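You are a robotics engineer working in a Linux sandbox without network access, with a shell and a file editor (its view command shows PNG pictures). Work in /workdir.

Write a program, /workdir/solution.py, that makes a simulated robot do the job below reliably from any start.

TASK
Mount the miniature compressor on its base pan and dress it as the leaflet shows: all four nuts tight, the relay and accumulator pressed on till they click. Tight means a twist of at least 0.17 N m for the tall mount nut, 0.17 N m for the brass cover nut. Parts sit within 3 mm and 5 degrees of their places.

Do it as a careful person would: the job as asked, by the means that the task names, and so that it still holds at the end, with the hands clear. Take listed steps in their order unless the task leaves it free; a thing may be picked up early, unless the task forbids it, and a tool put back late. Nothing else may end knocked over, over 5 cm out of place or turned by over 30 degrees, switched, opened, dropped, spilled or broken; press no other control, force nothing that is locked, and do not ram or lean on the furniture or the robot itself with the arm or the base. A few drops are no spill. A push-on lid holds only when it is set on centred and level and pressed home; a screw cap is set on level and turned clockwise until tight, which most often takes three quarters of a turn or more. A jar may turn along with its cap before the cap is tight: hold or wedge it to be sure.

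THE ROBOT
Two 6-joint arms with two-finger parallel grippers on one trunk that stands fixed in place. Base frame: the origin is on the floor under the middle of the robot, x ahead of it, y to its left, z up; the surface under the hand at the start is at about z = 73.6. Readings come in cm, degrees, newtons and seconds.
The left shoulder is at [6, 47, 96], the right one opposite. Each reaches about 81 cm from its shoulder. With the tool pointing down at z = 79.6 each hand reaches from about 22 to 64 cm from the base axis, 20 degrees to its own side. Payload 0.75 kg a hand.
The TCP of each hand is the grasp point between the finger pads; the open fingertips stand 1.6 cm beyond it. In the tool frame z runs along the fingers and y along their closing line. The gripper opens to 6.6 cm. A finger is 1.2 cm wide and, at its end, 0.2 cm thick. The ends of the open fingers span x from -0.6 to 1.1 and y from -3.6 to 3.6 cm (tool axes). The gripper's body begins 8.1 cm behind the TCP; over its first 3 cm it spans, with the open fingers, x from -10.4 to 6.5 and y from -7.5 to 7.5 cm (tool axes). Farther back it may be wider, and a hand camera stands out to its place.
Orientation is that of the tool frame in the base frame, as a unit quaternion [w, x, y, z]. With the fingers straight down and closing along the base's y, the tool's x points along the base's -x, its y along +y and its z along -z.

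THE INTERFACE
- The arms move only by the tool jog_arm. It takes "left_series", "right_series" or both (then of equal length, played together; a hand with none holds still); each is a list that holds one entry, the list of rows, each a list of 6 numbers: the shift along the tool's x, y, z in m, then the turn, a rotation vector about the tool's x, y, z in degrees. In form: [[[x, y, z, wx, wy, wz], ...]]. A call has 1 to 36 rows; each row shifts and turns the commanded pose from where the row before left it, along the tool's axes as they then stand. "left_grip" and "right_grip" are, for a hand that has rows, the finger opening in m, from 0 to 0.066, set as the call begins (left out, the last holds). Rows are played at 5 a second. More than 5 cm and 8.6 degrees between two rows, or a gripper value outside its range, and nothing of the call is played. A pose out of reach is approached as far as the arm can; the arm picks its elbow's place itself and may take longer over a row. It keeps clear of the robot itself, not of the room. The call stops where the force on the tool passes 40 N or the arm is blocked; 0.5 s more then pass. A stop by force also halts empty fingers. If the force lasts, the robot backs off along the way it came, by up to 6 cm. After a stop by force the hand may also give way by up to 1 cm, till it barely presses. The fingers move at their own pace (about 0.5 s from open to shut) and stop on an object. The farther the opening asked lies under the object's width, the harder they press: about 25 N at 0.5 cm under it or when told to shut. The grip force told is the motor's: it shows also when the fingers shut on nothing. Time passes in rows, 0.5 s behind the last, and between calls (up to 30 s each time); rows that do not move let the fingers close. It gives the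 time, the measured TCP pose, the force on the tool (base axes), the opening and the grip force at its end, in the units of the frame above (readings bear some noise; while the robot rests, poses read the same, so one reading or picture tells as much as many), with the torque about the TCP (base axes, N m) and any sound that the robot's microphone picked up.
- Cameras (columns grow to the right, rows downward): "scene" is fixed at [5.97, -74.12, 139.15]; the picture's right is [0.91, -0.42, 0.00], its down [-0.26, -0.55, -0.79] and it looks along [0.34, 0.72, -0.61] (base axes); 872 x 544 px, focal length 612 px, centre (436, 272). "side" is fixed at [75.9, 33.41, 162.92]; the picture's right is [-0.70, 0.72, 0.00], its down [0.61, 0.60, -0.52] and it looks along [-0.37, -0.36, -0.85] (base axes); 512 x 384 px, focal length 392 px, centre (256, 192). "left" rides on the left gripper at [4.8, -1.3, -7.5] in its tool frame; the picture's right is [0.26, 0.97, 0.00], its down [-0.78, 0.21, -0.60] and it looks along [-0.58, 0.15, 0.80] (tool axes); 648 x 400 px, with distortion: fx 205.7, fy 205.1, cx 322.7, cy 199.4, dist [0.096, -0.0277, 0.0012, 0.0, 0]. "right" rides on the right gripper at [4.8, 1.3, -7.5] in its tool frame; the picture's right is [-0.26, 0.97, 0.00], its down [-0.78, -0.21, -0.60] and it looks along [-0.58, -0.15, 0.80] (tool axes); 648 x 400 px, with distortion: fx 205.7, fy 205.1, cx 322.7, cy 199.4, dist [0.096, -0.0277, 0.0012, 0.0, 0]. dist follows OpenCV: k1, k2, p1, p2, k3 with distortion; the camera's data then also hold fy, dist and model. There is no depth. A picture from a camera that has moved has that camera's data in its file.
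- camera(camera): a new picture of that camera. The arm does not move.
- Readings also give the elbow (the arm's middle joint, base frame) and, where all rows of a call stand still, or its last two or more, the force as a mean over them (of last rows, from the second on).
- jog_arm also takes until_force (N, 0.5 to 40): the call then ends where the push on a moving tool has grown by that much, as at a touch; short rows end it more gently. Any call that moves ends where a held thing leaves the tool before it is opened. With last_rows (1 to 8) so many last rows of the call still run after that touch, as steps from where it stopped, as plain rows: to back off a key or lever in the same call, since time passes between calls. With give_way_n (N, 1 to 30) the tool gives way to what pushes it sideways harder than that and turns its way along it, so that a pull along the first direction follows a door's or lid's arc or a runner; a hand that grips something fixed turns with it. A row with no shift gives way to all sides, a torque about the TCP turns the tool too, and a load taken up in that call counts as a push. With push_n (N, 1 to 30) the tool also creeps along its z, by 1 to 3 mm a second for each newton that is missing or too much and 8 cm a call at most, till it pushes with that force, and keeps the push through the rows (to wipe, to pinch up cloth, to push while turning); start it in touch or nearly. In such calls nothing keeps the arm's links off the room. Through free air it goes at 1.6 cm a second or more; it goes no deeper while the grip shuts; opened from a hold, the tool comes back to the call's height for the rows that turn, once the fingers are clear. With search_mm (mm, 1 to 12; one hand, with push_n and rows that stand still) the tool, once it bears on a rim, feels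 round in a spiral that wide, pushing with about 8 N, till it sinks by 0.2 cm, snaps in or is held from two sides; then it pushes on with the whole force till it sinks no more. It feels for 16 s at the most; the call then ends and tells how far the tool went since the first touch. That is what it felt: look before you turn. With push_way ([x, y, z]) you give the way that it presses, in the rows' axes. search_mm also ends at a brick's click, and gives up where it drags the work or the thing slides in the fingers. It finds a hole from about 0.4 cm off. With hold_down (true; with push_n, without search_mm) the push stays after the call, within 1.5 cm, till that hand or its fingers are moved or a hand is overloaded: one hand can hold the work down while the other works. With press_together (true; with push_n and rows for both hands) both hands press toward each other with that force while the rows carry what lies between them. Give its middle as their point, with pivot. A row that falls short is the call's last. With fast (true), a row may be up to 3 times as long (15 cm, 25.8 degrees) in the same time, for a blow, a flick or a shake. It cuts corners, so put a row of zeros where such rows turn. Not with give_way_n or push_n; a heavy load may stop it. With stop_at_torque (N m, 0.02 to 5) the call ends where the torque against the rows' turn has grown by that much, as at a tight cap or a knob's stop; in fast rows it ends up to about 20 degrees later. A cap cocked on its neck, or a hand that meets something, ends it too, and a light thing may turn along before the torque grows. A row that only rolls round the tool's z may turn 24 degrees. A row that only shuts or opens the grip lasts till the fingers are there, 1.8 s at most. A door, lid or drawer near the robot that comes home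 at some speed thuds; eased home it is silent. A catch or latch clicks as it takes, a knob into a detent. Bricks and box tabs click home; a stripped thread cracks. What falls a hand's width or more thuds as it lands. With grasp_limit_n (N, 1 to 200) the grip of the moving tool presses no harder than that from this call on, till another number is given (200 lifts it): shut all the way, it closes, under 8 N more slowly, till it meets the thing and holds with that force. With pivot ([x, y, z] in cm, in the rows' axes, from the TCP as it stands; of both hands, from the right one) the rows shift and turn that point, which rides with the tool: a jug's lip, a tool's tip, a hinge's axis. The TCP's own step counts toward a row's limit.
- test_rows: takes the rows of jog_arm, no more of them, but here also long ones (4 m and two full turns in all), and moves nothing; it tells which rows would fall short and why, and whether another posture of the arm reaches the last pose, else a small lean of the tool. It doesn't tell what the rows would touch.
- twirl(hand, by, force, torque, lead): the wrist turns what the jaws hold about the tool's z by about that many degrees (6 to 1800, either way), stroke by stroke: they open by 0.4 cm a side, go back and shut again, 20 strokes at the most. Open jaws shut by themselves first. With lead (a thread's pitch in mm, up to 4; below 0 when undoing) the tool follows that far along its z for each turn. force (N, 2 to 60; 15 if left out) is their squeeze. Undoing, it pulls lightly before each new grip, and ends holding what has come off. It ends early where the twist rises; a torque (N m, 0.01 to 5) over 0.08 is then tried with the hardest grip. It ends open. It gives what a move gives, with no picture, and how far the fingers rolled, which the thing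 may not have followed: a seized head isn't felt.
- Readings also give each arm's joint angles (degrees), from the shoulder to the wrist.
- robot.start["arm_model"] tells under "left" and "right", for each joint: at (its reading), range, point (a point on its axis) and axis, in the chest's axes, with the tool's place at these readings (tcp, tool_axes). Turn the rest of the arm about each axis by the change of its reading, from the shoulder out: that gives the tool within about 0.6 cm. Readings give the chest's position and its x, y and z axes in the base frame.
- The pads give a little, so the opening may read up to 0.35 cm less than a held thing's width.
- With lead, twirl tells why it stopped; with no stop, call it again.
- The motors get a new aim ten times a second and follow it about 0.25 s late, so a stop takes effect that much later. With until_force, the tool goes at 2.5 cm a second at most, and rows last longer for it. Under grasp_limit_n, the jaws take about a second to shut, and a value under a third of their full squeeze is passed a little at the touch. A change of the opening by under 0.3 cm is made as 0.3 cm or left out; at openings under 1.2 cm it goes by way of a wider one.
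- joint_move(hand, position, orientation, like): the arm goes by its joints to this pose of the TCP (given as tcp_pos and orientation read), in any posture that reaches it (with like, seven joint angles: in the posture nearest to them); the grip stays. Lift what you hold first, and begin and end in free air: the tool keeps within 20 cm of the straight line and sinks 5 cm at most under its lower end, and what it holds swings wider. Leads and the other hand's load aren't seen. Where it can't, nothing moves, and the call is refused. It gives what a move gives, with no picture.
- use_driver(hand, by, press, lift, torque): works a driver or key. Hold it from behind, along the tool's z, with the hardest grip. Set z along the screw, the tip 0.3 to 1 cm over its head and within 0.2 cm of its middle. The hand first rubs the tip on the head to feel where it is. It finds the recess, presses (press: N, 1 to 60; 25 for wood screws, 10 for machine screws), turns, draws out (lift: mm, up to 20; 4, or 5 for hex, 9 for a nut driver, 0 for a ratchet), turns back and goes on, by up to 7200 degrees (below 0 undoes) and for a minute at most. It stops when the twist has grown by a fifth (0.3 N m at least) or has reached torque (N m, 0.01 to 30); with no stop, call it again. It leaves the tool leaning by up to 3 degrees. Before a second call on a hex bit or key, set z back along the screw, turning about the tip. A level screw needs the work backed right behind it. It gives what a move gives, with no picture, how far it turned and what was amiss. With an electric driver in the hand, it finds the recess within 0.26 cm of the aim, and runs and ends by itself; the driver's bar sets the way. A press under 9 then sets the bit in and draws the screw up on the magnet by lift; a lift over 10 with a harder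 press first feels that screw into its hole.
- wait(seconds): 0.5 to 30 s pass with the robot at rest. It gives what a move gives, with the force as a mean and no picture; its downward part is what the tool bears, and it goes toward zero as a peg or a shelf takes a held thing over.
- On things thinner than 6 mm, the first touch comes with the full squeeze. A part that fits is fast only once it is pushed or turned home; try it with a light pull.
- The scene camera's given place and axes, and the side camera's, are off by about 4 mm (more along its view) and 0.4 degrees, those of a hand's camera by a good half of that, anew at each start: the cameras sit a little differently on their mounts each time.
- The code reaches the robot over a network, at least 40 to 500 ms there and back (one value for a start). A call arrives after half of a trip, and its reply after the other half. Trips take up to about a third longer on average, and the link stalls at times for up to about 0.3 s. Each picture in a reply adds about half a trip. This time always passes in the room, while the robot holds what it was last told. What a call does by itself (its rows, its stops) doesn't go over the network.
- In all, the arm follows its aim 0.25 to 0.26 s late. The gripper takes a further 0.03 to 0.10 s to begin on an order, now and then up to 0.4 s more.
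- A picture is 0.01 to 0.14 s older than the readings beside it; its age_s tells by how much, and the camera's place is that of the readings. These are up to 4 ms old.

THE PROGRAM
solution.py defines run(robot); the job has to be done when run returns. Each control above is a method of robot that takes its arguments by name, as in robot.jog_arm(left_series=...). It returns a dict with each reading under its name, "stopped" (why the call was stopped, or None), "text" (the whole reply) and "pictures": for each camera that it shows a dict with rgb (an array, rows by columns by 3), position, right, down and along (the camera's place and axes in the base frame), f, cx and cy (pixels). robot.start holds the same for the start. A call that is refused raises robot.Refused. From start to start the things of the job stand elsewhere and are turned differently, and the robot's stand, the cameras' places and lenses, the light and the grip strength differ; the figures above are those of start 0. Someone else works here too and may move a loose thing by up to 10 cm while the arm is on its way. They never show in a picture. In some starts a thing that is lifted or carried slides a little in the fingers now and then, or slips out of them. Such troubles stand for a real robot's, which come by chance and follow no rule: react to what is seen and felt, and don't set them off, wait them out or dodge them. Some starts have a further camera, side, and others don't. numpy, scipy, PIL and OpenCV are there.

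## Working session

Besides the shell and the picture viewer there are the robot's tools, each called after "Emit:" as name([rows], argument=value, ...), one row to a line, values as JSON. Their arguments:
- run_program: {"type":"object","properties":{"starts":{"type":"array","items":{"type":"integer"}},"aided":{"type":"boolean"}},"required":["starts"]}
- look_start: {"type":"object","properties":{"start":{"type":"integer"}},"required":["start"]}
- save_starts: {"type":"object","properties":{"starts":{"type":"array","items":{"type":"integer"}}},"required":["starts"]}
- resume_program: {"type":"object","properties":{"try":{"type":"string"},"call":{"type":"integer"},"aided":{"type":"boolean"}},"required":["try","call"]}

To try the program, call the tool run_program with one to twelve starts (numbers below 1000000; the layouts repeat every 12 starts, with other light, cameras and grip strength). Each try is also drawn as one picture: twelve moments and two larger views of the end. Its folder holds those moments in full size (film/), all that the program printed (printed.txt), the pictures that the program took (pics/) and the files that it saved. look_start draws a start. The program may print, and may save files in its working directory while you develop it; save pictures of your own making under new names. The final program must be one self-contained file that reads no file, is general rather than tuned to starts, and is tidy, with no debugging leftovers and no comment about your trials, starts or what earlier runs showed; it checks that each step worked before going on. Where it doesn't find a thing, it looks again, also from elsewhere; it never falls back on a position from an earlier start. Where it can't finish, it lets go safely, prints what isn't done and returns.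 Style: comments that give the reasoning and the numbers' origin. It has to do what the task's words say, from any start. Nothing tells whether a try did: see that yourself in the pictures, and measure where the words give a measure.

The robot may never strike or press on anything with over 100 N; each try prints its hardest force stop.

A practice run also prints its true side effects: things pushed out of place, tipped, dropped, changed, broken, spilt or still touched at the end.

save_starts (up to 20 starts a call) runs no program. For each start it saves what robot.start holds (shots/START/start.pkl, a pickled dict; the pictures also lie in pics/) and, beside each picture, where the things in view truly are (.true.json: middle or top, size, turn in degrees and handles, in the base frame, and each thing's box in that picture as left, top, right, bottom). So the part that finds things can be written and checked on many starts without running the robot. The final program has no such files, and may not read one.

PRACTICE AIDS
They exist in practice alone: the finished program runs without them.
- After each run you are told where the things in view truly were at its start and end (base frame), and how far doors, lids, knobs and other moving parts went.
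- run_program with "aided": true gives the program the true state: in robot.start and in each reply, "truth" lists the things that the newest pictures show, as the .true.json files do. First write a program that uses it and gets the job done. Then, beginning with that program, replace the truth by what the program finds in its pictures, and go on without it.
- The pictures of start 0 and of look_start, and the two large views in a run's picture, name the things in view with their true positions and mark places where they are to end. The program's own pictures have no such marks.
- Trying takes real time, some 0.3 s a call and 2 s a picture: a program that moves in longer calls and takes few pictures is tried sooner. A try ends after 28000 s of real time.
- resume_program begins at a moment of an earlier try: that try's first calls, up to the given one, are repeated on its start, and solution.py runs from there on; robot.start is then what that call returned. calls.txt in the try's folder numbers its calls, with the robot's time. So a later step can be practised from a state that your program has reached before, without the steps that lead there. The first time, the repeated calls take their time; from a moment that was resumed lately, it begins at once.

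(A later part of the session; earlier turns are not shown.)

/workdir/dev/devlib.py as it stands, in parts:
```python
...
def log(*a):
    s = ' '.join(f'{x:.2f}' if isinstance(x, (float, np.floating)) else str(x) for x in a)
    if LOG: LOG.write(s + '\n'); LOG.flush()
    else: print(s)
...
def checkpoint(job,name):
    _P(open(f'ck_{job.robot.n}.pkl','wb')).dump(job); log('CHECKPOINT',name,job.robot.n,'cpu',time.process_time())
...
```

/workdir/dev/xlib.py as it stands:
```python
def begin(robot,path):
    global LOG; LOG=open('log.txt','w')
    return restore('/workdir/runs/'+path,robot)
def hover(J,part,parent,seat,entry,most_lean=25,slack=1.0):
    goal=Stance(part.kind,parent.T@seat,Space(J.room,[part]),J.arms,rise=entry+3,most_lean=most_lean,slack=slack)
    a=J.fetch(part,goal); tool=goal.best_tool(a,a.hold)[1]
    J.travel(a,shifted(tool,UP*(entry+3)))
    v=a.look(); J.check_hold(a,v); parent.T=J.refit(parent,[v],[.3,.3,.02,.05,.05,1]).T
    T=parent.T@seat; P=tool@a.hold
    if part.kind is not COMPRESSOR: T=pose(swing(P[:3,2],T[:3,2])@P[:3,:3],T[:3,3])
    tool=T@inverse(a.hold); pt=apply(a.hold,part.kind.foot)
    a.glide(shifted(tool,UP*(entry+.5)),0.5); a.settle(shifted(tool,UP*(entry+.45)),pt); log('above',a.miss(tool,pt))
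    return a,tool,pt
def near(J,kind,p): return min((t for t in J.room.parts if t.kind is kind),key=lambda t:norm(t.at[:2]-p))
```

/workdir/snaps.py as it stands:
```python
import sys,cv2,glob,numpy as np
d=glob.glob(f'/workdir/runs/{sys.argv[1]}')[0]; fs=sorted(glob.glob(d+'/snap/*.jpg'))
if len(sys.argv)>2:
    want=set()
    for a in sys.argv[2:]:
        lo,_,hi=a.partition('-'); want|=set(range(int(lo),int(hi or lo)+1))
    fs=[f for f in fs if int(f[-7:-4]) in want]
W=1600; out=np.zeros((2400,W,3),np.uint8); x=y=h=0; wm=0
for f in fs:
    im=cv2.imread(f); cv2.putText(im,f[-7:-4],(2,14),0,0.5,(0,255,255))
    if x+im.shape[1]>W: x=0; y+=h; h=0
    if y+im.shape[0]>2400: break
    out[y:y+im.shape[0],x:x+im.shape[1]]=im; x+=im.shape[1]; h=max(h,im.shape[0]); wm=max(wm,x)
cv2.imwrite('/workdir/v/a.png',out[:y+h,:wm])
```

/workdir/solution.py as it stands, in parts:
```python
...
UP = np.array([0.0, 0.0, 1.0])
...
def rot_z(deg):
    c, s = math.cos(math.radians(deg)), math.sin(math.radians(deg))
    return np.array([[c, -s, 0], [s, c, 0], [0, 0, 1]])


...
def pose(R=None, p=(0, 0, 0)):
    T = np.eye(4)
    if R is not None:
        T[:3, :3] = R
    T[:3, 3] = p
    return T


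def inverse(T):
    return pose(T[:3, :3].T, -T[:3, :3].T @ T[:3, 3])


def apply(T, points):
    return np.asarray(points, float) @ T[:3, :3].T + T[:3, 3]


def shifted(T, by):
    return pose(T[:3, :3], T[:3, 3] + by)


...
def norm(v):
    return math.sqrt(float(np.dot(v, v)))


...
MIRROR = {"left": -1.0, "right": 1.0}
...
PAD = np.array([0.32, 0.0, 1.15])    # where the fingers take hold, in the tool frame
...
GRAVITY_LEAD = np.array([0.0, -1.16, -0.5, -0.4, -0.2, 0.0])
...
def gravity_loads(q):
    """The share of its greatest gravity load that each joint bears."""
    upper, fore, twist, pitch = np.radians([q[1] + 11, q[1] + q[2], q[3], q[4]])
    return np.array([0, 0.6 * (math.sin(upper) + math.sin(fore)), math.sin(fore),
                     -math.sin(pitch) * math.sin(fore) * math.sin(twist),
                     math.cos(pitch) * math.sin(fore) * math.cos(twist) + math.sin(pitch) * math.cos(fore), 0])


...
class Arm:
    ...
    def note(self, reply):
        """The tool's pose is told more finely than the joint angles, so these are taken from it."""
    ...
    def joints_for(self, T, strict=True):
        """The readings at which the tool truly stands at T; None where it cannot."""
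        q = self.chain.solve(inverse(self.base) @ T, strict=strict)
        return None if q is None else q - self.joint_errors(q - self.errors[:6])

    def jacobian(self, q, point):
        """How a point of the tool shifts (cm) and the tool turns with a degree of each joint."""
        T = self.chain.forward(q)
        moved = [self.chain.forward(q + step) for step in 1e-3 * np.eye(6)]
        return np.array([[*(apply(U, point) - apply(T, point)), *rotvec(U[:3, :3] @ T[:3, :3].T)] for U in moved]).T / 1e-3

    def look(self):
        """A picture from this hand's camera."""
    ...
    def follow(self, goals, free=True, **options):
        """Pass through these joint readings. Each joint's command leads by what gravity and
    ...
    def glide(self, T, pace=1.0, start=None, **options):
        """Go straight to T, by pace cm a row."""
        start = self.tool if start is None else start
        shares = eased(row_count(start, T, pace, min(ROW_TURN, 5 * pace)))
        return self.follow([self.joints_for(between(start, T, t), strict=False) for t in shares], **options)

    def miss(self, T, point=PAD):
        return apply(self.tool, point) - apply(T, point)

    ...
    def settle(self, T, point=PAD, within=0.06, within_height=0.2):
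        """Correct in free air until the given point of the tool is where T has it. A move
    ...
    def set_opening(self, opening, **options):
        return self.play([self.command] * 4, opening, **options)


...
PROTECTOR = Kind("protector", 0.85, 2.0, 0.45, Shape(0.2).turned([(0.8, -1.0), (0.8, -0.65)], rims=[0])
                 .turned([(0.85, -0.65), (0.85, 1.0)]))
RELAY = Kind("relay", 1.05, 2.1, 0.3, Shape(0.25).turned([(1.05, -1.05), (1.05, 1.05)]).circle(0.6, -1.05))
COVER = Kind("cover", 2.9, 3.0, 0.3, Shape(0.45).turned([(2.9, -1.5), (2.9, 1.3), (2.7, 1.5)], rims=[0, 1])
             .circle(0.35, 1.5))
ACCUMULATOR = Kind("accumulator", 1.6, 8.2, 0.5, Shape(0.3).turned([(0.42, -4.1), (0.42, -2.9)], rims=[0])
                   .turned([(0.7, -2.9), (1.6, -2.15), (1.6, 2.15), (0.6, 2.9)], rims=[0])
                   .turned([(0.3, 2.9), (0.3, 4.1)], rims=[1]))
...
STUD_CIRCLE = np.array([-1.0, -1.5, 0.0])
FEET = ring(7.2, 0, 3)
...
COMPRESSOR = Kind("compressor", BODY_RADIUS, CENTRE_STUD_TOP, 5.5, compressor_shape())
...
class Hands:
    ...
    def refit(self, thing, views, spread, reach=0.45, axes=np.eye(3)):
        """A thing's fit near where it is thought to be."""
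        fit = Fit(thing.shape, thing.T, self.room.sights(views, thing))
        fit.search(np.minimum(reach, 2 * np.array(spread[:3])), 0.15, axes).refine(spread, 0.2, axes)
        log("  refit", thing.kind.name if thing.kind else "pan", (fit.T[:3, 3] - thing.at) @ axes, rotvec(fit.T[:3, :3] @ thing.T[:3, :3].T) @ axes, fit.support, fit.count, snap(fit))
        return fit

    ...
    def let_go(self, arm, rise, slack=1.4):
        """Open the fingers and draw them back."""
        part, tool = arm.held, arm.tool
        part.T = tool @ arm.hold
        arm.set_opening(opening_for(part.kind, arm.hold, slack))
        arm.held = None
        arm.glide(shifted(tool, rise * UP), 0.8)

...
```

View /workdir/v/a.png

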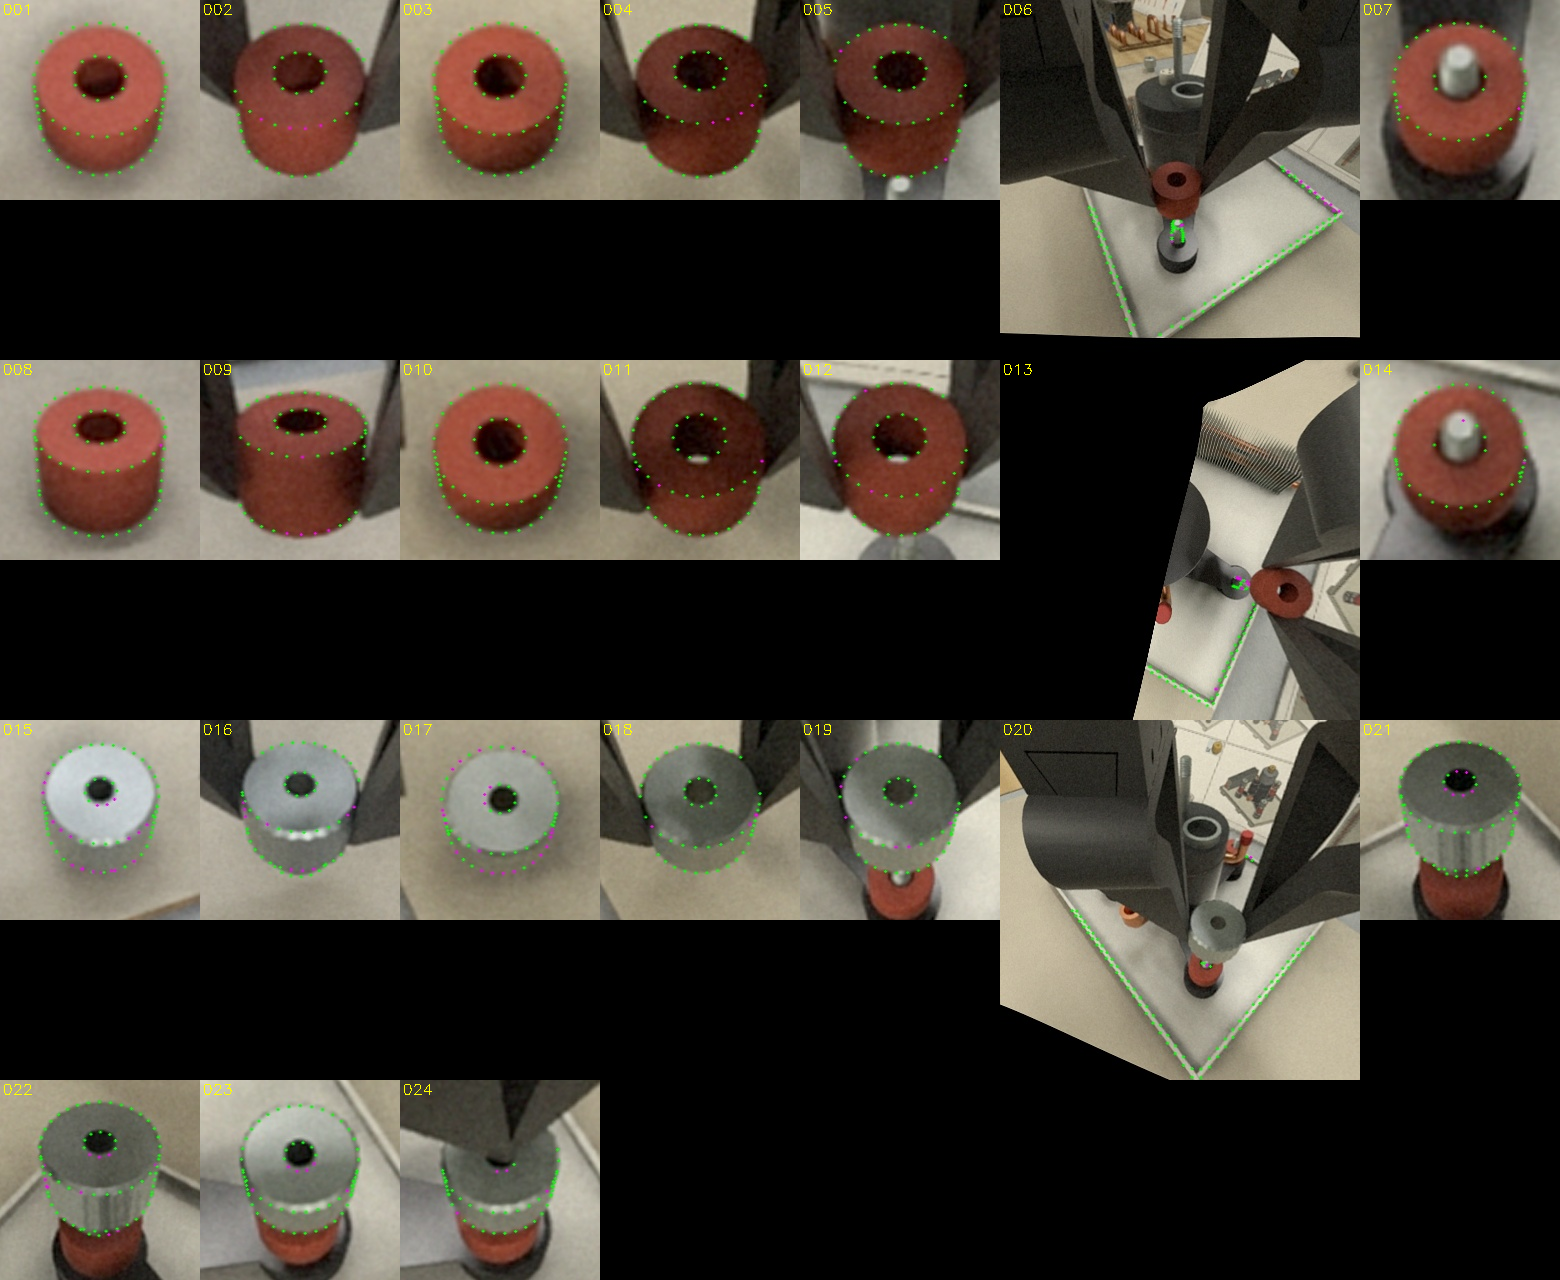

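```bash
cd /workdir; ./lg 016_start7 274 288 | grep '^#.* j '; ./lg 016_start7 306 313 | grep '^#.* j '; ./lg 016_start7 354 357 | grep '^#.* j '
```

```text
# 274 j r 17 476.90 [33.28, -51.59, 109.21] F [3.2, -1.2, 0.8] w 3.28 0.00 
# 275 j l 26 482.90 [54.84, 3.66, 80.9] F [-6.0, 5.2, 2.0] w 3.72 0.10 
# 276 j l 4 {'left_grip': 0.04} 485.70 [54.81, 3.68, 80.89] F [1.5, -2.3, -0.9] w 4.03 0.10 
# 278 j l 5 {'left_grip': 0.037} 487.80 [55.22, 3.33, 79.25] F [-3.9, 4.0, 1.4] w 3.72 0.00 
# 279 j l 6 489.80 [55.7, 2.96, 77.25] F [-7.0, 5.3, 3.5] w 3.72 0.10 
# 280 j l 1 490.70 [56.03, 2.68, 77.43] F [-6.5, 5.9, 1.5] w 3.72 0.10 
# 281 j l 1 491.70 [56.03, 2.7, 77.42] F [1.5, -1.7, 0.4] w 3.72 0.10 
# 282 j l 1 492.60 [55.92, 2.81, 77.22] F [2.4, -1.9, 0.6] w 3.72 0.10 
# 283 j l 4 {'grasp_limit_n': 8, 'left_grip': 0.0} 495.40 [55.85, 3.09, 77.03] F [-4.5, 4.1, 1.1] w 2.18 6.10 
# 284 j l 7 497.50 [55.87, 3.13, 79.2] F [1.4, -0.9, -3.1] w 2.18 5.80 
# 286 j l 19 502.50 [36.17, -3.27, 79.08] F [0.9, 0.0, 1.7] w 2.18 6.30 
# 287 j l 6 504.40 [36.11, -3.21, 77.54] F [-0.2, 0.7, 2.1] w 2.18 6.30 
# 288 j l 5 506.20 [36.12, -3.2, 77.06] F [-1.7, 1.5, 1.5] w 2.18 6.10 
# 306 j r 1 546.10 [55.71, -16.68, 83.76] F [3.2, 2.4, -1.5] w 2.16 6.50 
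# 307 j r 1 547.00 [55.74, -16.7, 83.76] F [3.2, 2.1, -2.1] w 2.16 6.50 
# 308 j r 1 548.00 [55.85, -16.63, 83.73] F [4.5, 2.8, -2.1] w 2.16 6.80 
# 309 j r 6 549.90 [55.98, -16.67, 82.77] F [-6.5, -4.1, 2.3] w 2.16 6.40 
# 310 j r 6 551.90 [56.14, -16.72, 82.04] F [-0.6, -0.2, 3.9] w 2.24 8.40 
# 311 j r 7 554.00 [56.22, -16.69, 81.45] F [1.5, 0.4, 5.9] w 2.24 9.20 
# 312 j r 4 {'right_grip': 0.033} 556.00 [56.22, -16.69, 81.44] F [1.0, 0.7, -0.1] w 3.33 0.10 
# 313 j r 9 558.60 [56.21, -16.62, 86.41] F [3.6, 2.0, -3.5] w 3.33 0.00 
# 354 j r 1 636.60 [44.22, -19.78, 84.38] F [0.0, 0.1, -1.3] w 2.35 32.70 
# 355 j r 1 637.50 [44.23, -19.79, 84.38] F [-1.9, -0.6, -1.6] w 2.35 33.10 
# 356 j r 7 639.70 [44.3, -19.9, 83.86] F [0.8, 1.2, 6.8] w 2.35 32.70 
# 357 j r 6 641.60 [44.33, -19.9, 83.84] F [-3.7, -2.8, 17.0] w 2.35 33.50 
```

```bash
cd /workdir; cat >> dev/xlib.py <<'EOF'
def truth(J,name,p):
    t=[t for t in J.robot.last.get('truth',[]) if name in t['name']]
    if t: t=min(t,key=lambda t:norm(np.array(t['centre'])-p)); return t['centre'],t['yaw'],t['tilt'],{k:v for k,v in t.items() if k not in('name','centre','yaw','tilt','size','box','foot_top_z')}
def roll(a,by,still=0,opening=None,pace=24,**o):
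    n=math.ceil(abs(by)/pace)
    if opening is not None: o[a.hand+'_grip']=opening/100
    r=a.note(a.robot.jog_arm(**{a.hand+'_series':[[[0]*6]*still+[[0,0,0,0,0,by/n]]*n]},**o)); a.command[5]+=by*MIRROR[a.hand]
    return r
EOF
cat > dev/e11.py <<'EOF'
def run(robot):
    J=begin(robot,'016_start7/ck_355.pkl'); R=J.room; a=J.arms[1]; m=a.held
    S=R.pan.T@pose(None,STUD_CIRCLE+FEET[2]+UP*6.1)
    tool=shifted(a.tool,S[:3,3]-(a.tool@a.hold)[:3,3])
    a.glide(shifted(tool,UP*.55),0.2,free=False)
    P=pose(None,S[:3,3])
    a.follow([a.joints_for(P@pose(rot_z(-t))@inverse(P)@shifted(tool,UP*.55)) for t in range(8,61,8)],free=False); log(truth(J,'mount nut',S[:3,3]),a.moment)
    a.set_opening(3.2); log(truth(J,'mount nut',S[:3,3]))
    T=pose(a.tool[:3,:3],S[:3,3]+UP*(0.65+1.15+0.5)); a.glide(T,0.3); a.settle(T,PAD*UP)
    for i in range(26):
        roll(a,-120,3,3.1)
        roll(a,120,7,0,grasp_limit_n=7); log(i,truth(J,'mount nut',S[:3,3]),a.moment,a.force,a.opening,a.miss(T,PAD*UP),a.command[5]-a.q[5])
        if abs(a.moment[2])>0.1: break
    checkpoint(J,'seated')
    roll(a,-90,3,3.1); roll(a,.1,7,0,grasp_limit_n=200)
    for i in range(40):
        roll(a,1.5); log(i,truth(J,'mount nut',S[:3,3])[:2],a.moment,a.command[5]-a.q[5],a.q[5])
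        if abs(a.moment[2])>0.9: break
EOF
cat src/*.py dev/devlib.py dev/xlib.py dev/e11.py > solution.py
```

```text
(no output)
```

Emit:
resume_program(try="016_start7", call=355, aided=true)

```text
start 7: the program ran to its end; ended at 862 s after 98 calls; force stops 0; side effects: mount nut is still touched; picture: runs/017_start7/film.png
truly, at the start (base frame, cm): miniature compressor middle [41.6, -39.4, 81.3], turned -96.0 degrees; black rubber mount middle [42.7, 4.0, 76.4], turned 0.0 degrees; red rubber bush middle [50.5, 14.3, 76.3], turned -109.0 degrees; black rubber mount middle [48.6, 23.5, 76.0], turned -47.0 degrees; red rubber bush middle [43.5, 18.9, 76.3], turned 150.0 degrees; black rubber mount middle [35.4, 6.4, 76.0], turned -133.0 degrees; red rubber bush middle [56.0, 2.6, 76.3], turned -103.0 degrees; overload protector middle [22.6, -36.1, 75.6], turned 17.0 degrees; round terminal cover middle [22.8, -44.9, 76.6], turned 163.0 degrees; tall mount nut middle [59.7, 16.0, 76.8], turned -11.0 degrees; tall mount nut middle [40.4, 13.7, 76.8], turned -144.0 degrees; tall mount nut middle [67.7, 13.4, 76.8], turned -30.0 degrees; suction accumulator middle [26.8, -16.0, 76.1], turned 177.0 degrees; blue start relay middle [47.8, 5.7, 76.5], turned 105.0 degrees; brass cover nut middle [31.4, -7.6, 75.4], turned 174.0 degrees; beige kit board middle [46.0, -14.2, 75.7], turned -104.0 degrees
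truly, at the end (base frame, cm): miniature compressor middle [50.1, -15.3, 84.3], turned -104.0 degrees; black rubber mount middle [47.0, -8.0, 77.6], turned -46.0 degrees; red rubber bush middle [47.1, -7.9, 79.6], turned -106.0 degrees; black rubber mount middle [55.8, -16.7, 77.6], turned 139.0 degrees; red rubber bush middle [43.9, -20.0, 79.6], turned 135.0 degrees; black rubber mount middle [43.8, -20.1, 77.6], turned -32.0 degrees; red rubber bush middle [55.9, -16.7, 79.6], turned 159.0 degrees; overload protector middle [22.6, -36.1, 75.6], turned 17.0 degrees; round terminal cover middle [22.7, -44.9, 76.6], turned 163.0 degrees; tall mount nut middle [59.7, 16.0, 76.8], turned -11.0 degrees; tall mount nut middle [43.9, -20.0, 81.7], turned 151.0 degrees; tall mount nut middle [67.7, 13.4, 76.8], turned -30.0 degrees; suction accumulator middle [26.8, -16.0, 76.1], turned 177.0 degrees; blue start relay middle [47.8, 5.7, 76.5], turned 105.0 degrees; brass cover nut middle [31.4, -7.6, 75.4], turned 174.0 degrees; beige kit board middle [46.0, -14.2, 75.7], turned -104.0 degrees
```

```bash
cd /workdir; ./lg 017_start7 | grep -v '^#.* j .*[0-9] *$'
```

```text
([43.9, -20.1, 82.2], 112.0, 0, {}) [-0.27 0.16 0.02]
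([43.9, -20.1, 82.2], 111.0, 0, {})
0 ([43.9, -20.1, 82.2], -9.0, 0, {}) [ 0.09 -0.06 0.02] [3.6 2.6 0.7] 2.41 [0. 0.03 0.21] 0.72
1 ([43.9, -20.1, 82.2], -128.0, 0, {}) [ 0.05 -0.04 -0.01] [ 4.7 3. -1.2] 2.38 [0.01 0.04 0.16] 0.63
2 ([43.9, -20.1, 82.1], 112.0, 0, {}) [-0.02 0.02 0.01] [2.8 2.8 0.3] 2.41 [-0.14 0.1 0.13] 0.73
3 ([43.9, -20.1, 82.1], -9.0, 0, {}) [0.03 0.06 0.01] [3.4 4.4 0.5] 2.38 [-0.15 0.08 0.14] 0.63
4 ([43.9, -20.1, 82.1], -129.0, 0, {}) [-0.01 -0.02 0.02] [4.8 3.8 0.3] 2.38 [-0.08 0.08 0.17] 0.59
5 ([43.9, -20.1, 82.0], 111.0, 0, {}) [0. 0.11 0. ] [ 5. 3.6 -1. ] 2.38 [-0.04 0.05 0.17] 0.68
6 ([43.9, -20.1, 82.0], -7.0, 0, {}) [-0.14 0.13 0.03] [4.4 3.4 0. ] 2.38 [-0.06 0.06 0.19] 0.62
7 ([43.9, -20.1, 82.0], -127.0, 0, {}) [-0.05 0.07 0.02] [ 4.4 3.1 -0.9] 2.38 [-0.11 0.07 0.18] 0.44
8 ([43.9, -20.1, 81.9], 111.0, 0, {}) [0.05 0.01 0.01] [1.9 2. 0.6] 2.38 [-0.12 0.07 0.18] 0.43
9 ([43.9, -20.1, 81.9], -9.0, 0, {}) [-0.14 0.07 0.05] [ 4.7 3.8 -0.4] 2.38 [-0.09 0.08 0.17] 0.69
10 ([43.9, -20.1, 81.9], -129.0, 0, {}) [ 0.04 -0.01 0.04] [ 4.8 3.8 -0.2] 2.38 [-0.13 0.05 0.16] 0.58
11 ([43.9, -20.1, 81.8], 112.0, 0, {}) [-0.06 0.15 0.02] [ 3. 2.8 -0.7] 2.41 [-0.2 0.09 0.2 ] 0.49
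12 ([43.9, -20.1, 81.8], -9.0, 0, {}) [ 0.07 -0.12 0. ] [ 2.5 1.6 -2.5] 2.38 [-0.11 0.06 0.2 ] 0.67
13 ([43.9, -20.1, 81.8], -127.0, 0, {}) [-0.13 0.07 0.08] [3.7 3.8 0. ] 2.41 [-0.09 0.05 0.2 ] 0.83
14 ([43.9, -20.1, 81.7], 112.0, 0, {}) [-0.03 0.1 0.01] [ 3.2 3.2 -0.7] 2.38 [-0.14 0.07 0.19] 0.42
15 ([43.9, -20.1, 81.7], -9.0, 0, {}) [ 0.06 -0.13 0.01] [2.5 1.9 0. ] 2.38 [-0.13 0.06 0.18] 0.52
16 ([43.9, -20.1, 81.7], -127.0, 0, {}) [-0.04 -0.04 0.05] [2.5 1.9 0.3] 2.41 [-0.17 0.05 0.21] 1.14
17 ([43.9, -20.1, 81.7], 165.0, 0, {}) [0.01 0.2 0.04] [ 0.2 0.9 -0.5] 2.32 [-0.54 0.24 0.19] 0.60
18 ([43.9, -20.1, 81.7], 165.0, 0, {}) [ 0.11 -0.01 0.02] [2.3 0.9 0.1] 2.41 [-0.26 0.1 0.25] 0.61
19 ([43.9, -20.1, 81.7], 164.0, 0, {}) [-0.13 0.05 0.07] [ 5.8 3.6 -1.1] 2.41 [-0.27 0.11 0.24] 0.59
20 ([43.9, -20.1, 81.7], 164.0, 0, {}) [-0.01 -0.07 0.07] [0.5 0.2 0.2] 2.46 [-0.13 0.06 0.34] 0.96
21 ([43.9, -20.1, 81.7], 164.0, 0, {}) [-0.14 0.15 0.01] [2.9 1.1 1.3] 2.46 [-0.03 0.02 0.35] 0.59
22 ([43.9, -20.1, 81.7], 164.0, 0, {}) [-0.05 0.09 0.01] [1.8 0.7 0.5] 2.44 [-0.14 0.05 0.37] -0.06
23 ([43.8, -20.1, 81.7], 164.0, 0, {}) [ 0.12 -0.11 0.03] [-0.1 -0.4 1.7] 2.44 [-0.06 0.01 0.38] 0.53
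24 ([43.8, -20.1, 81.7], 164.0, 0, {}) [-0.03 0.04 0.02] [ 1.5 0.2 -0.5] 2.46 [-0.11 0.06 0.39] 0.50
25 ([43.8, -20.1, 81.7], 162.0, 0, {}) [ 0.03 -0.03 0.02] [0.6 1.8 0.6] 2.44 [-0.16 0.08 0.38] 0.39
CHECKPOINT seated 411 cpu 0.90
0 ([43.8, -20.1, 81.7], 162.0) [ 0.11 -0.07 0.13] 1.25 -31.35
1 ([43.8, -20.1, 81.7], 162.0) [ 0.11 -0.16 0.12] 1.28 -29.89
2 ([43.8, -20.1, 81.7], 162.0) [ 0.09 -0.19 0.08] 0.76 -27.87
3 ([43.8, -20.1, 81.7], 162.0) [ 0.1 -0.11 0.12] 1.25 -26.85
4 ([43.8, -20.1, 81.7], 162.0) [-0.01 -0.07 0.2 ] 1.84 -25.95
5 ([43.8, -20.1, 81.7], 162.0) [ 0.13 -0.1 0.25] 1.76 -24.36
6 ([43.8, -20.1, 81.7], 162.0) [-0.06 -0.07 0.3 ] 2.36 -23.46
7 ([43.8, -20.1, 81.7], 161.0) [-0.06 -0.1 0.31] 2.58 -22.18
8 ([43.8, -20.1, 81.7], 161.0) [-0.03 -0.11 0.34] 2.48 -20.58
9 ([43.8, -20.1, 81.7], 160.0) [-0.06 -0.04 0.34] 2.76 -19.36
10 ([43.8, -20.1, 81.7], 159.0) [-0.14 0.04 0.37] 2.81 -17.92
11 ([43.8, -20.1, 81.7], 158.0) [-0.09 0.01 0.4 ] 2.95 -16.56
12 ([43.8, -20.1, 81.7], 157.0) [-0.05 -0.07 0.39] 3.16 -15.27
13 ([43.8, -20.1, 81.7], 156.0) [ 0. -0.16 0.44] 2.83 -13.43
14 ([43.8, -20.1, 81.7], 155.0) [-0.02 -0.06 0.46] 3.19 -12.30
15 ([43.8, -20.1, 81.7], 154.0) [-0.06 -0.09 0.43] 3.34 -10.94
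16 ([43.8, -20.1, 81.7], 154.0) [ 0.1 -0.08 0.38] 2.32 -8.42
17 ([43.8, -20.1, 81.7], 154.0) [ 0.02 -0.16 0.42] 2.46 -7.07
18 ([43.8, -20.1, 81.7], 154.0) [-0.02 0.01 0.4 ] 2.99 -6.10
19 ([43.8, -20.1, 81.7], 153.0) [ 0.03 -0.02 0.43] 3.05 -4.66
20 ([43.8, -20.1, 81.7], 153.0) [-0.04 0. 0.42] 2.88 -2.98
21 ([43.8, -20.1, 81.7], 153.0) [0.03 0. 0.4 ] 3.08 -1.69
22 ([43.8, -20.1, 81.7], 153.0) [0.03 0. 0.44] 2.69 0.21
23 ([43.8, -20.1, 81.7], 153.0) [ 0.02 -0.03 0.22] 1.44 2.96
24 ([43.8, -20.1, 81.7], 153.0) [ 0.06 -0.02 0.22] 1.30 4.60
25 ([43.8, -20.1, 81.7], 152.0) [ 0.02 -0.06 0.21] 1.44 5.96
26 ([43.8, -20.1, 81.7], 152.0) [-0.1 0.18 0.26] 1.53 7.37
27 ([43.8, -20.1, 81.7], 152.0) [-0.01 -0.06 0.25] 1.85 8.54
28 ([43.8, -20.1, 81.7], 152.0) [-0.04 0.12 0.35] 2.17 9.72
29 ([43.8, -20.1, 81.7], 152.0) [0.03 0.06 0.32] 2.52 10.88
30 ([43.8, -20.1, 81.7], 152.0) [0.1 0.03 0.35] 2.64 12.25
31 ([43.8, -20.1, 81.7], 152.0) [0.12 0.11 0.37] 2.76 13.64
32 ([43.9, -20.1, 81.7], 151.0) [0.07 0.03 0.39] 2.76 15.13
33 ([43.9, -20.1, 81.7], 151.0) [0.05 0.08 0.41] 2.64 16.76
34 ([43.9, -20.1, 81.7], 151.0) [0.04 0.01 0.33] 2.66 18.23
35 ([43.9, -20.1, 81.7], 151.0) [0.03 0.05 0.06] 0.38 22.01
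36 ([43.9, -20.1, 81.7], 151.0) [ 0.03 -0.04 0.04] 0.42 23.48
37 ([43.9, -20.1, 81.7], 151.0) [-0.12 0.22 0.07] 0.56 24.83
38 ([43.9, -20.1, 81.7], 151.0) [0.05 0.01 0.08] 0.96 25.93
39 ([43.9, -20.0, 81.7], 151.0) [0.16 0. 0.05] 0.46 27.93
```

```bash
cd /workdir; cat > dev/e11.py <<'EOF'
def run(robot):
    J=begin(robot,'017_start7/ck_411.pkl'); R=J.room; a=J.arms[1]; m=a.held
    J.let_go(a,3,0.7); m.T=R.pan.T@pose(None,STUD_CIRCLE+FEET[2]+UP*6.1)
    c=near(J,COMPRESSOR,[0,0]); D=[]
    for kind,name,seat,entry in ((ACCUMULATOR,'accum',[-5.1,0,6.3],1.05),(PROTECTOR,'protector',[0,-1.5,8.8],0.6),(RELAY,'relay',[0,1.35,8.85],0.7),(COVER,'terminal',[0,0,9.3],3.8)):
        m=near(J,kind,[0,0])
        a,tool,pt=hover(J,m,c,pose(None,seat),entry,most_lean=56 if kind is ACCUMULATOR else 25)
        checkpoint(J,'above '+name)
        for h in np.arange(entry,-2.1,-0.3):
            r=a.glide(shifted(tool,UP*h),0.2,start=shifted(tool,UP*(h+.3)),free=False); log('h',h,a.miss(tool,pt),a.force,a.opening,truth(J,name,c.at)[::2])
            D.append((a.command-a.q-GRAVITY_LEAD*gravity_loads(a.q),-(a.jacobian(a.q,np.zeros(3))*np.array([[.573]*3+[1]*3]).T).T@np.r_[a.force,a.moment]))
            if a.force[2]>(28 if kind in(ACCUMULATOR,RELAY) else 8) or r['stopped']: break
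        a.glide(a.tool,free=False)
        J.let_go(a,5,1.0); m.T=J.refit(m,[a.look()],[.3,.3,.3,2,2,2]).T; log(apply(inverse(c.T),m.at),truth(J,name,c.at),truth(J,'miniat',c.at))
        checkpoint(J,name); pickle.dump(D,open('d.pkl','wb'))
EOF
cat src/*.py dev/devlib.py dev/xlib.py dev/e11.py > solution.py
```

```text
(no output)
```

Emit:
resume_program(try="017_start7", call=411, aided=true)

```text
start 7: the program ran to its end; ended at 1089 s after 160 calls; force stops 0; side effects: none; picture: runs/018_start7/film.png
truly, at the start (base frame, cm): miniature compressor middle [41.6, -39.4, 81.3], turned -96.0 degrees; black rubber mount middle [42.7, 4.0, 76.4], turned 0.0 degrees; red rubber bush middle [50.5, 14.3, 76.3], turned -109.0 degrees; black rubber mount middle [48.6, 23.5, 76.0], turned -47.0 degrees; red rubber bush middle [43.5, 18.9, 76.3], turned 150.0 degrees; black rubber mount middle [35.4, 6.4, 76.0], turned -133.0 degrees; red rubber bush middle [56.0, 2.6, 76.3], turned -103.0 degrees; overload protector middle [22.6, -36.1, 75.6], turned 17.0 degrees; round terminal cover middle [22.8, -44.9, 76.6], turned 163.0 degrees; tall mount nut middle [59.7, 16.0, 76.8], turned -11.0 degrees; tall mount nut middle [40.4, 13.7, 76.8], turned -144.0 degrees; tall mount nut middle [67.7, 13.4, 76.8], turned -30.0 degrees; suction accumulator middle [26.8, -16.0, 76.1], turned 177.0 degrees; blue start relay middle [47.8, 5.7, 76.5], turned 105.0 degrees; brass cover nut middle [31.4, -7.6, 75.4], turned 174.0 degrees; beige kit board middle [46.0, -14.2, 75.7], turned -104.0 degrees
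truly, at the end (base frame, cm): miniature compressor middle [50.2, -15.4, 84.3], turned -104.0 degrees; black rubber mount middle [47.0, -8.1, 77.6], turned -46.0 degrees; red rubber bush middle [47.0, -8.0, 79.6], turned -105.0 degrees; black rubber mount middle [55.9, -16.8, 77.6], turned 139.0 degrees; red rubber bush middle [43.9, -20.1, 79.6], turned 135.0 degrees; black rubber mount middle [43.9, -20.1, 77.6], turned -32.0 degrees; red rubber bush middle [56.0, -16.8, 79.6], turned 159.0 degrees; overload protector middle [48.5, -16.4, 87.7], turned 32.0 degrees; round terminal cover middle [49.4, -15.0, 88.7], turned 96.0 degrees; tall mount nut middle [59.7, 16.0, 76.8], turned -11.0 degrees; tall mount nut middle [43.9, -20.1, 81.7], turned 162.0 degrees; tall mount nut middle [67.7, 13.4, 76.8], turned -30.0 degrees; suction accumulator middle [44.1, -13.7, 84.9], turned 35.0 degrees; blue start relay middle [49.9, -14.0, 87.9], turned 86.0 degrees; brass cover nut middle [31.4, -7.6, 75.4], turned 174.0 degrees; base pan middle [50.3, -13.7, 78.3], turned -104.0 degrees
```

```bash
cd /workdir; ./lg 018_start7 | grep -v '^#.* j .*[0-9] *$'; python3 snaps.py 018_start7
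```

```text
LEG accumulator [ 27.1 -16.27 76.14] right [-0.77 0. -0.64] goal [ 44.24 -14.12 84.88] [ 0. -0. 1.] cpu 1.12
 refit accumulator [ 0.08 0.05 -0. ] [-0.12 0.01 -0.69] 0.50 70 snap1
 take miss [ 0.05 -0.06 -0.07]
 refit accumulator [ 0.01 -0.02 -0.07] [ 0.18 0.61 -0.22] 0.66 53 snap2
 refit accumulator [ 0.02 -0. 0.01] [-0.5 -0.26 0.61] 0.61 52 snap3
 refit compressor [ 0.03 -0.12 -0. ] [-0. 0. 0.49] 0.65 120 snap4
above [0.02 0.01 1.41]
CHECKPOINT above accum 435 cpu 1.34
h 1.05 [0.03 0.07 1.04] [-0.2 1.6 1.8] 3.05 ([43.9, -13.8, 85.9], 178)
h 0.75 [0.04 0.04 0.8 ] [0.3 0. 0.9] 3.05 ([44.0, -13.8, 85.7], 178)
h 0.45 [ 0.03 -0.01 0.6 ] [-2. -2.7 1. ] 3.05 ([43.9, -13.9, 85.4], 178)
h 0.15 [0.05 0.16 0.32] [-1.3 -1.2 0.9] 3.05 ([43.9, -13.7, 85.1], 178)
h -0.15 [0.02 0.1 0.06] [-3.4 -4.1 4.4] 3.05 ([43.9, -13.8, 84.9], 178)
h -0.45 [0.05 0.11 0.05] [-2.7 -3.2 7.4] 3.05 ([43.9, -13.7, 84.9], 178)
h -0.75 [0.08 0.12 0.05] [-5.5 -4.4 11. ] 3.05 ([43.9, -13.7, 84.9], 179)
h -1.05 [0.1 0.15 0.05] [-4.2 -2.6 13.3] 3.05 ([44.0, -13.7, 84.9], 179)
h -1.35 [0.13 0.15 0.04] [-8.3 -4.8 17.9] 3.05 ([44.0, -13.7, 84.9], 179)
h -1.65 [0.16 0.14 0.02] [-7.5 -5.1 19.9] 3.05 ([44.0, -13.7, 84.9], 178)
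h -1.95 [0.22 0.13 0.02] [-9.9 -6.7 23.4] 3.05 ([44.0, -13.7, 84.9], 178)
 refit accumulator [ 0.08 -0.02 0.06] [-0.67 0.92 -0.02] 0.65 49 snap5
[-4.91 0.22 6.4 ] ([44.0, -13.7, 84.9], 36.0, 177, {}) ([50.1, -15.3, 84.3], -104.0, 0, {'handles': [[48.9, -15.0, 84.0]]})
CHECKPOINT accum 450 cpu 1.43
LEG protector [ 22.72 -36.44 75.27] right [ 0.17 0. -0.98] goal [ 48.83 -17. 87.37] [ 0. -0. 1.] cpu 1.81
 refit protector [0.19 0.16 0. ] [-0.21 0.4 -0. ] 0.70 64 snap6
 take miss [-0.06 -0.02 0.14]
 refit protector [-0.02 -0.02 -0.07] [-0.05 -0.28 -0.01] 0.71 39 snap7
 refit protector [ 0. -0.01 0.06] [0.34 1.4 0.06] 0.66 35 snap8
 refit compressor [0.04 0.07 0. ] [-0. 0. 0.19] 0.53 106 snap9
above [-0.04 0.07 0.92]
CHECKPOINT above protector 471 cpu 2.05
h 0.60 [0.02 0.12 0.66] [3.2 3.7 0.6] 1.54 ([48.5, -16.4, 88.2], 1)
h 0.30 [-0.04 0.08 0.21] [-2.9 0.8 0.8] 1.54 ([48.4, -16.4, 87.8], 1)
h 0.00 [-0.01 0.08 0.1 ] [1.1 1.7 6.4] 1.54 ([48.5, -16.4, 87.7], 1)
h -0.30 [0.03 0.08 0.09] [ 0. 1.3 13.1] 1.54 ([48.5, -16.4, 87.7], 1)
 refit protector [-0.13 -0.11 0.32] [-1.37 -0.3 0.01] 0.77 56 snap10
[-0.08 -1.55 9.2 ] ([48.5, -16.4, 87.7], 32.0, 1, {}) ([50.1, -15.3, 84.3], -104.0, 0, {'handles': [[48.9, -15.0, 84.0]]})
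CHECKPOINT protector 479 cpu 2.14
LEG relay [48.3 5.26 76.58] left [-0.17 0. -0.98] stop [37.8 -0.47 76.5 ] [ 0. -0. 1.] cpu 2.50
 refit relay [-0.01 0.05 -0.01] [-0.08 -0.09 -0. ] 0.67 56 snap11
 take miss [-0. 0.08 0.04]
 refit relay [-0.13 0.02 0.26] [-0.23 0.85 0.04] 0.74 33 snap12
 set down miss [-0.15 0.06 -0.19]
LEG relay [37.64 -0.41 76.31] right [-0.17 0. -0.98] goal [ 49.58 -14.17 87.42] [ 0. -0. 1.] cpu 2.98
 refit relay [ 0.04 0.24 -0. ] [-0.19 0.03 0. ] 0.79 55 snap13
 take miss [-0.04 -0.04 0.09]
 refit relay [-0.1 -0.04 -0.15] [-0.06 1.94 0.02] 0.71 37 snap14
 refit relay [-0.07 -0.02 0.12] [ 0.59 1.24 -0.13] 0.76 32 snap15
 refit compressor [ 0.01 0.03 -0. ] [-0. 0. -0.27] 0.53 159 snap16
above [-0.03 0.22 1.24]
CHECKPOINT above relay 524 cpu 3.22
h 0.70 [0.17 0.2 0.99] [-0.7 3.8 2.8] 1.96 ([49.2, -13.7, 88.7], 4)
h 0.40 [0.27 0.12 0.77] [1.3 3.7 2.1] 1.96 ([49.3, -13.8, 88.4], 3)
h 0.10 [0.33 0.08 0.46] [2.6 4. 3.5] 1.96 ([49.4, -13.8, 88.1], 3)
h -0.20 [0.36 0.08 0.36] [0.8 2.7 6.3] 1.96 ([49.4, -13.8, 88.0], 3)
h -0.50 [0.4 0.08 0.35] [-1. 2. 12.9] 1.96 ([49.4, -13.8, 88.0], 3)
h -0.80 [0.43 0.09 0.33] [-5. -0.9 17.7] 1.96 ([49.4, -13.8, 88.0], 3)
h -1.10 [0.48 0.11 0.33] [-4.8 -0.5 18.1] 1.96 ([49.5, -13.8, 88.0], 2)
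h -1.40 [0.59 0.18 0.27] [-5.5 -2.2 20.5] 1.96 ([49.6, -13.8, 88.0], 2)
h -1.70 [0.61 0.19 0.26] [-6.8 -3.6 23.7] 1.96 ([49.6, -13.8, 88.0], 2)
h -2.00 [0.65 0.2 0.23] [-8.7 -4.7 24.9] 1.96 ([49.6, -13.8, 88.0], 3)
 refit relay [ 0.48 -0.56 -0.36] [0.37 0.21 0.02] 0.47 30 snap17
[1.11 1.26 8.76] ([49.9, -14.0, 87.9], 86.0, 34, {}) ([50.2, -15.4, 84.3], -104.0, 0, {'handles': [[48.9, -15.0, 84.0]]})
CHECKPOINT relay 538 cpu 3.32
LEG cover [ 22.82 -45.18 76.46] right [ 0.34 0. -0.94] goal [ 49.26 -15.44 87.87] [ 0. -0. 1.] cpu 3.63
 refit cover [0.09 0.06 0. ] [ 0.08 -0.06 0.04] 0.60 50 snap18
 take miss [ 0. 0.09 -0.03]
 refit cover [-0.22 -0.01 0.03] [ 0.29 -1.31 0.11] 0.64 44 snap19
 refit cover [ 0.17 0. -0.15] [0. 0.25 0. ] 0.79 44 snap20
 refit compressor [ 0.27 -0.35 0. ] [0. 0. 0.] 0.78 9 snap21
above [-0.04 -0. 4.15]
CHECKPOINT above terminal 555 cpu 3.82
h 3.80 [0.05 0.15 3.9 ] [-1.5 -1.3 -2.4] 5.63 ([49.2, -15.2, 91.7], 1)
h 3.50 [0.18 0.11 3.73] [-0.1 0.9 -1.6] 5.63 ([49.4, -15.2, 91.6], 1)
h 3.20 [0.2 0.12 3.67] [4.7 2.1 0.5] 5.63 ([49.4, -15.2, 91.5], 1)
h 2.90 [0.15 0.03 2.97] [-3.6 -2.2 0.8] 5.63 ([49.4, -15.3, 90.8], 1)
h 2.60 [0.24 0.12 2.8 ] [2.2 1.1 0.4] 5.63 ([49.4, -15.2, 90.6], 1)
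h 2.30 [0.16 0.13 2.49] [7.5 3.7 0.5] 5.63 ([49.3, -15.2, 90.3], 1)
h 2.00 [0.15 0.11 2.23] [ 3.9 2.2 -0.6] 5.63 ([49.3, -15.2, 90.1], 1)
h 1.70 [0.19 0.1 2.04] [-1.3 -0.5 0.1] 5.63 ([49.4, -15.2, 89.8], 1)
h 1.40 [0.31 0.08 1.8 ] [-3.2 -1.1 0.4] 5.63 ([49.5, -15.3, 89.6], 1)
h 1.10 [0.22 0.11 1.3 ] [ 0.7 -0.1 1.5] 5.63 ([49.4, -15.2, 89.1], 1)
h 0.80 [0.18 0.1 1.1 ] [-6.5 -4.2 3.5] 5.63 ([49.4, -15.2, 88.9], 1)
h 0.50 [0.29 0.15 1.09] [ 0.8 -1.3 8.5] 5.63 ([49.5, -15.2, 88.9], 1)
 refit cover [ 0.3 0.02 -0.24] [-0.26 0.37 0. ] 0.43 50 snap22
[ 0.59 0.41 10.15] ([49.4, -15.0, 88.7], 96.0, 22, {}) ([50.2, -15.4, 84.3], -104.0, 0, {'handles': [[48.9, -15.0, 84.0]]})
CHECKPOINT terminal 571 cpu 3.90
```

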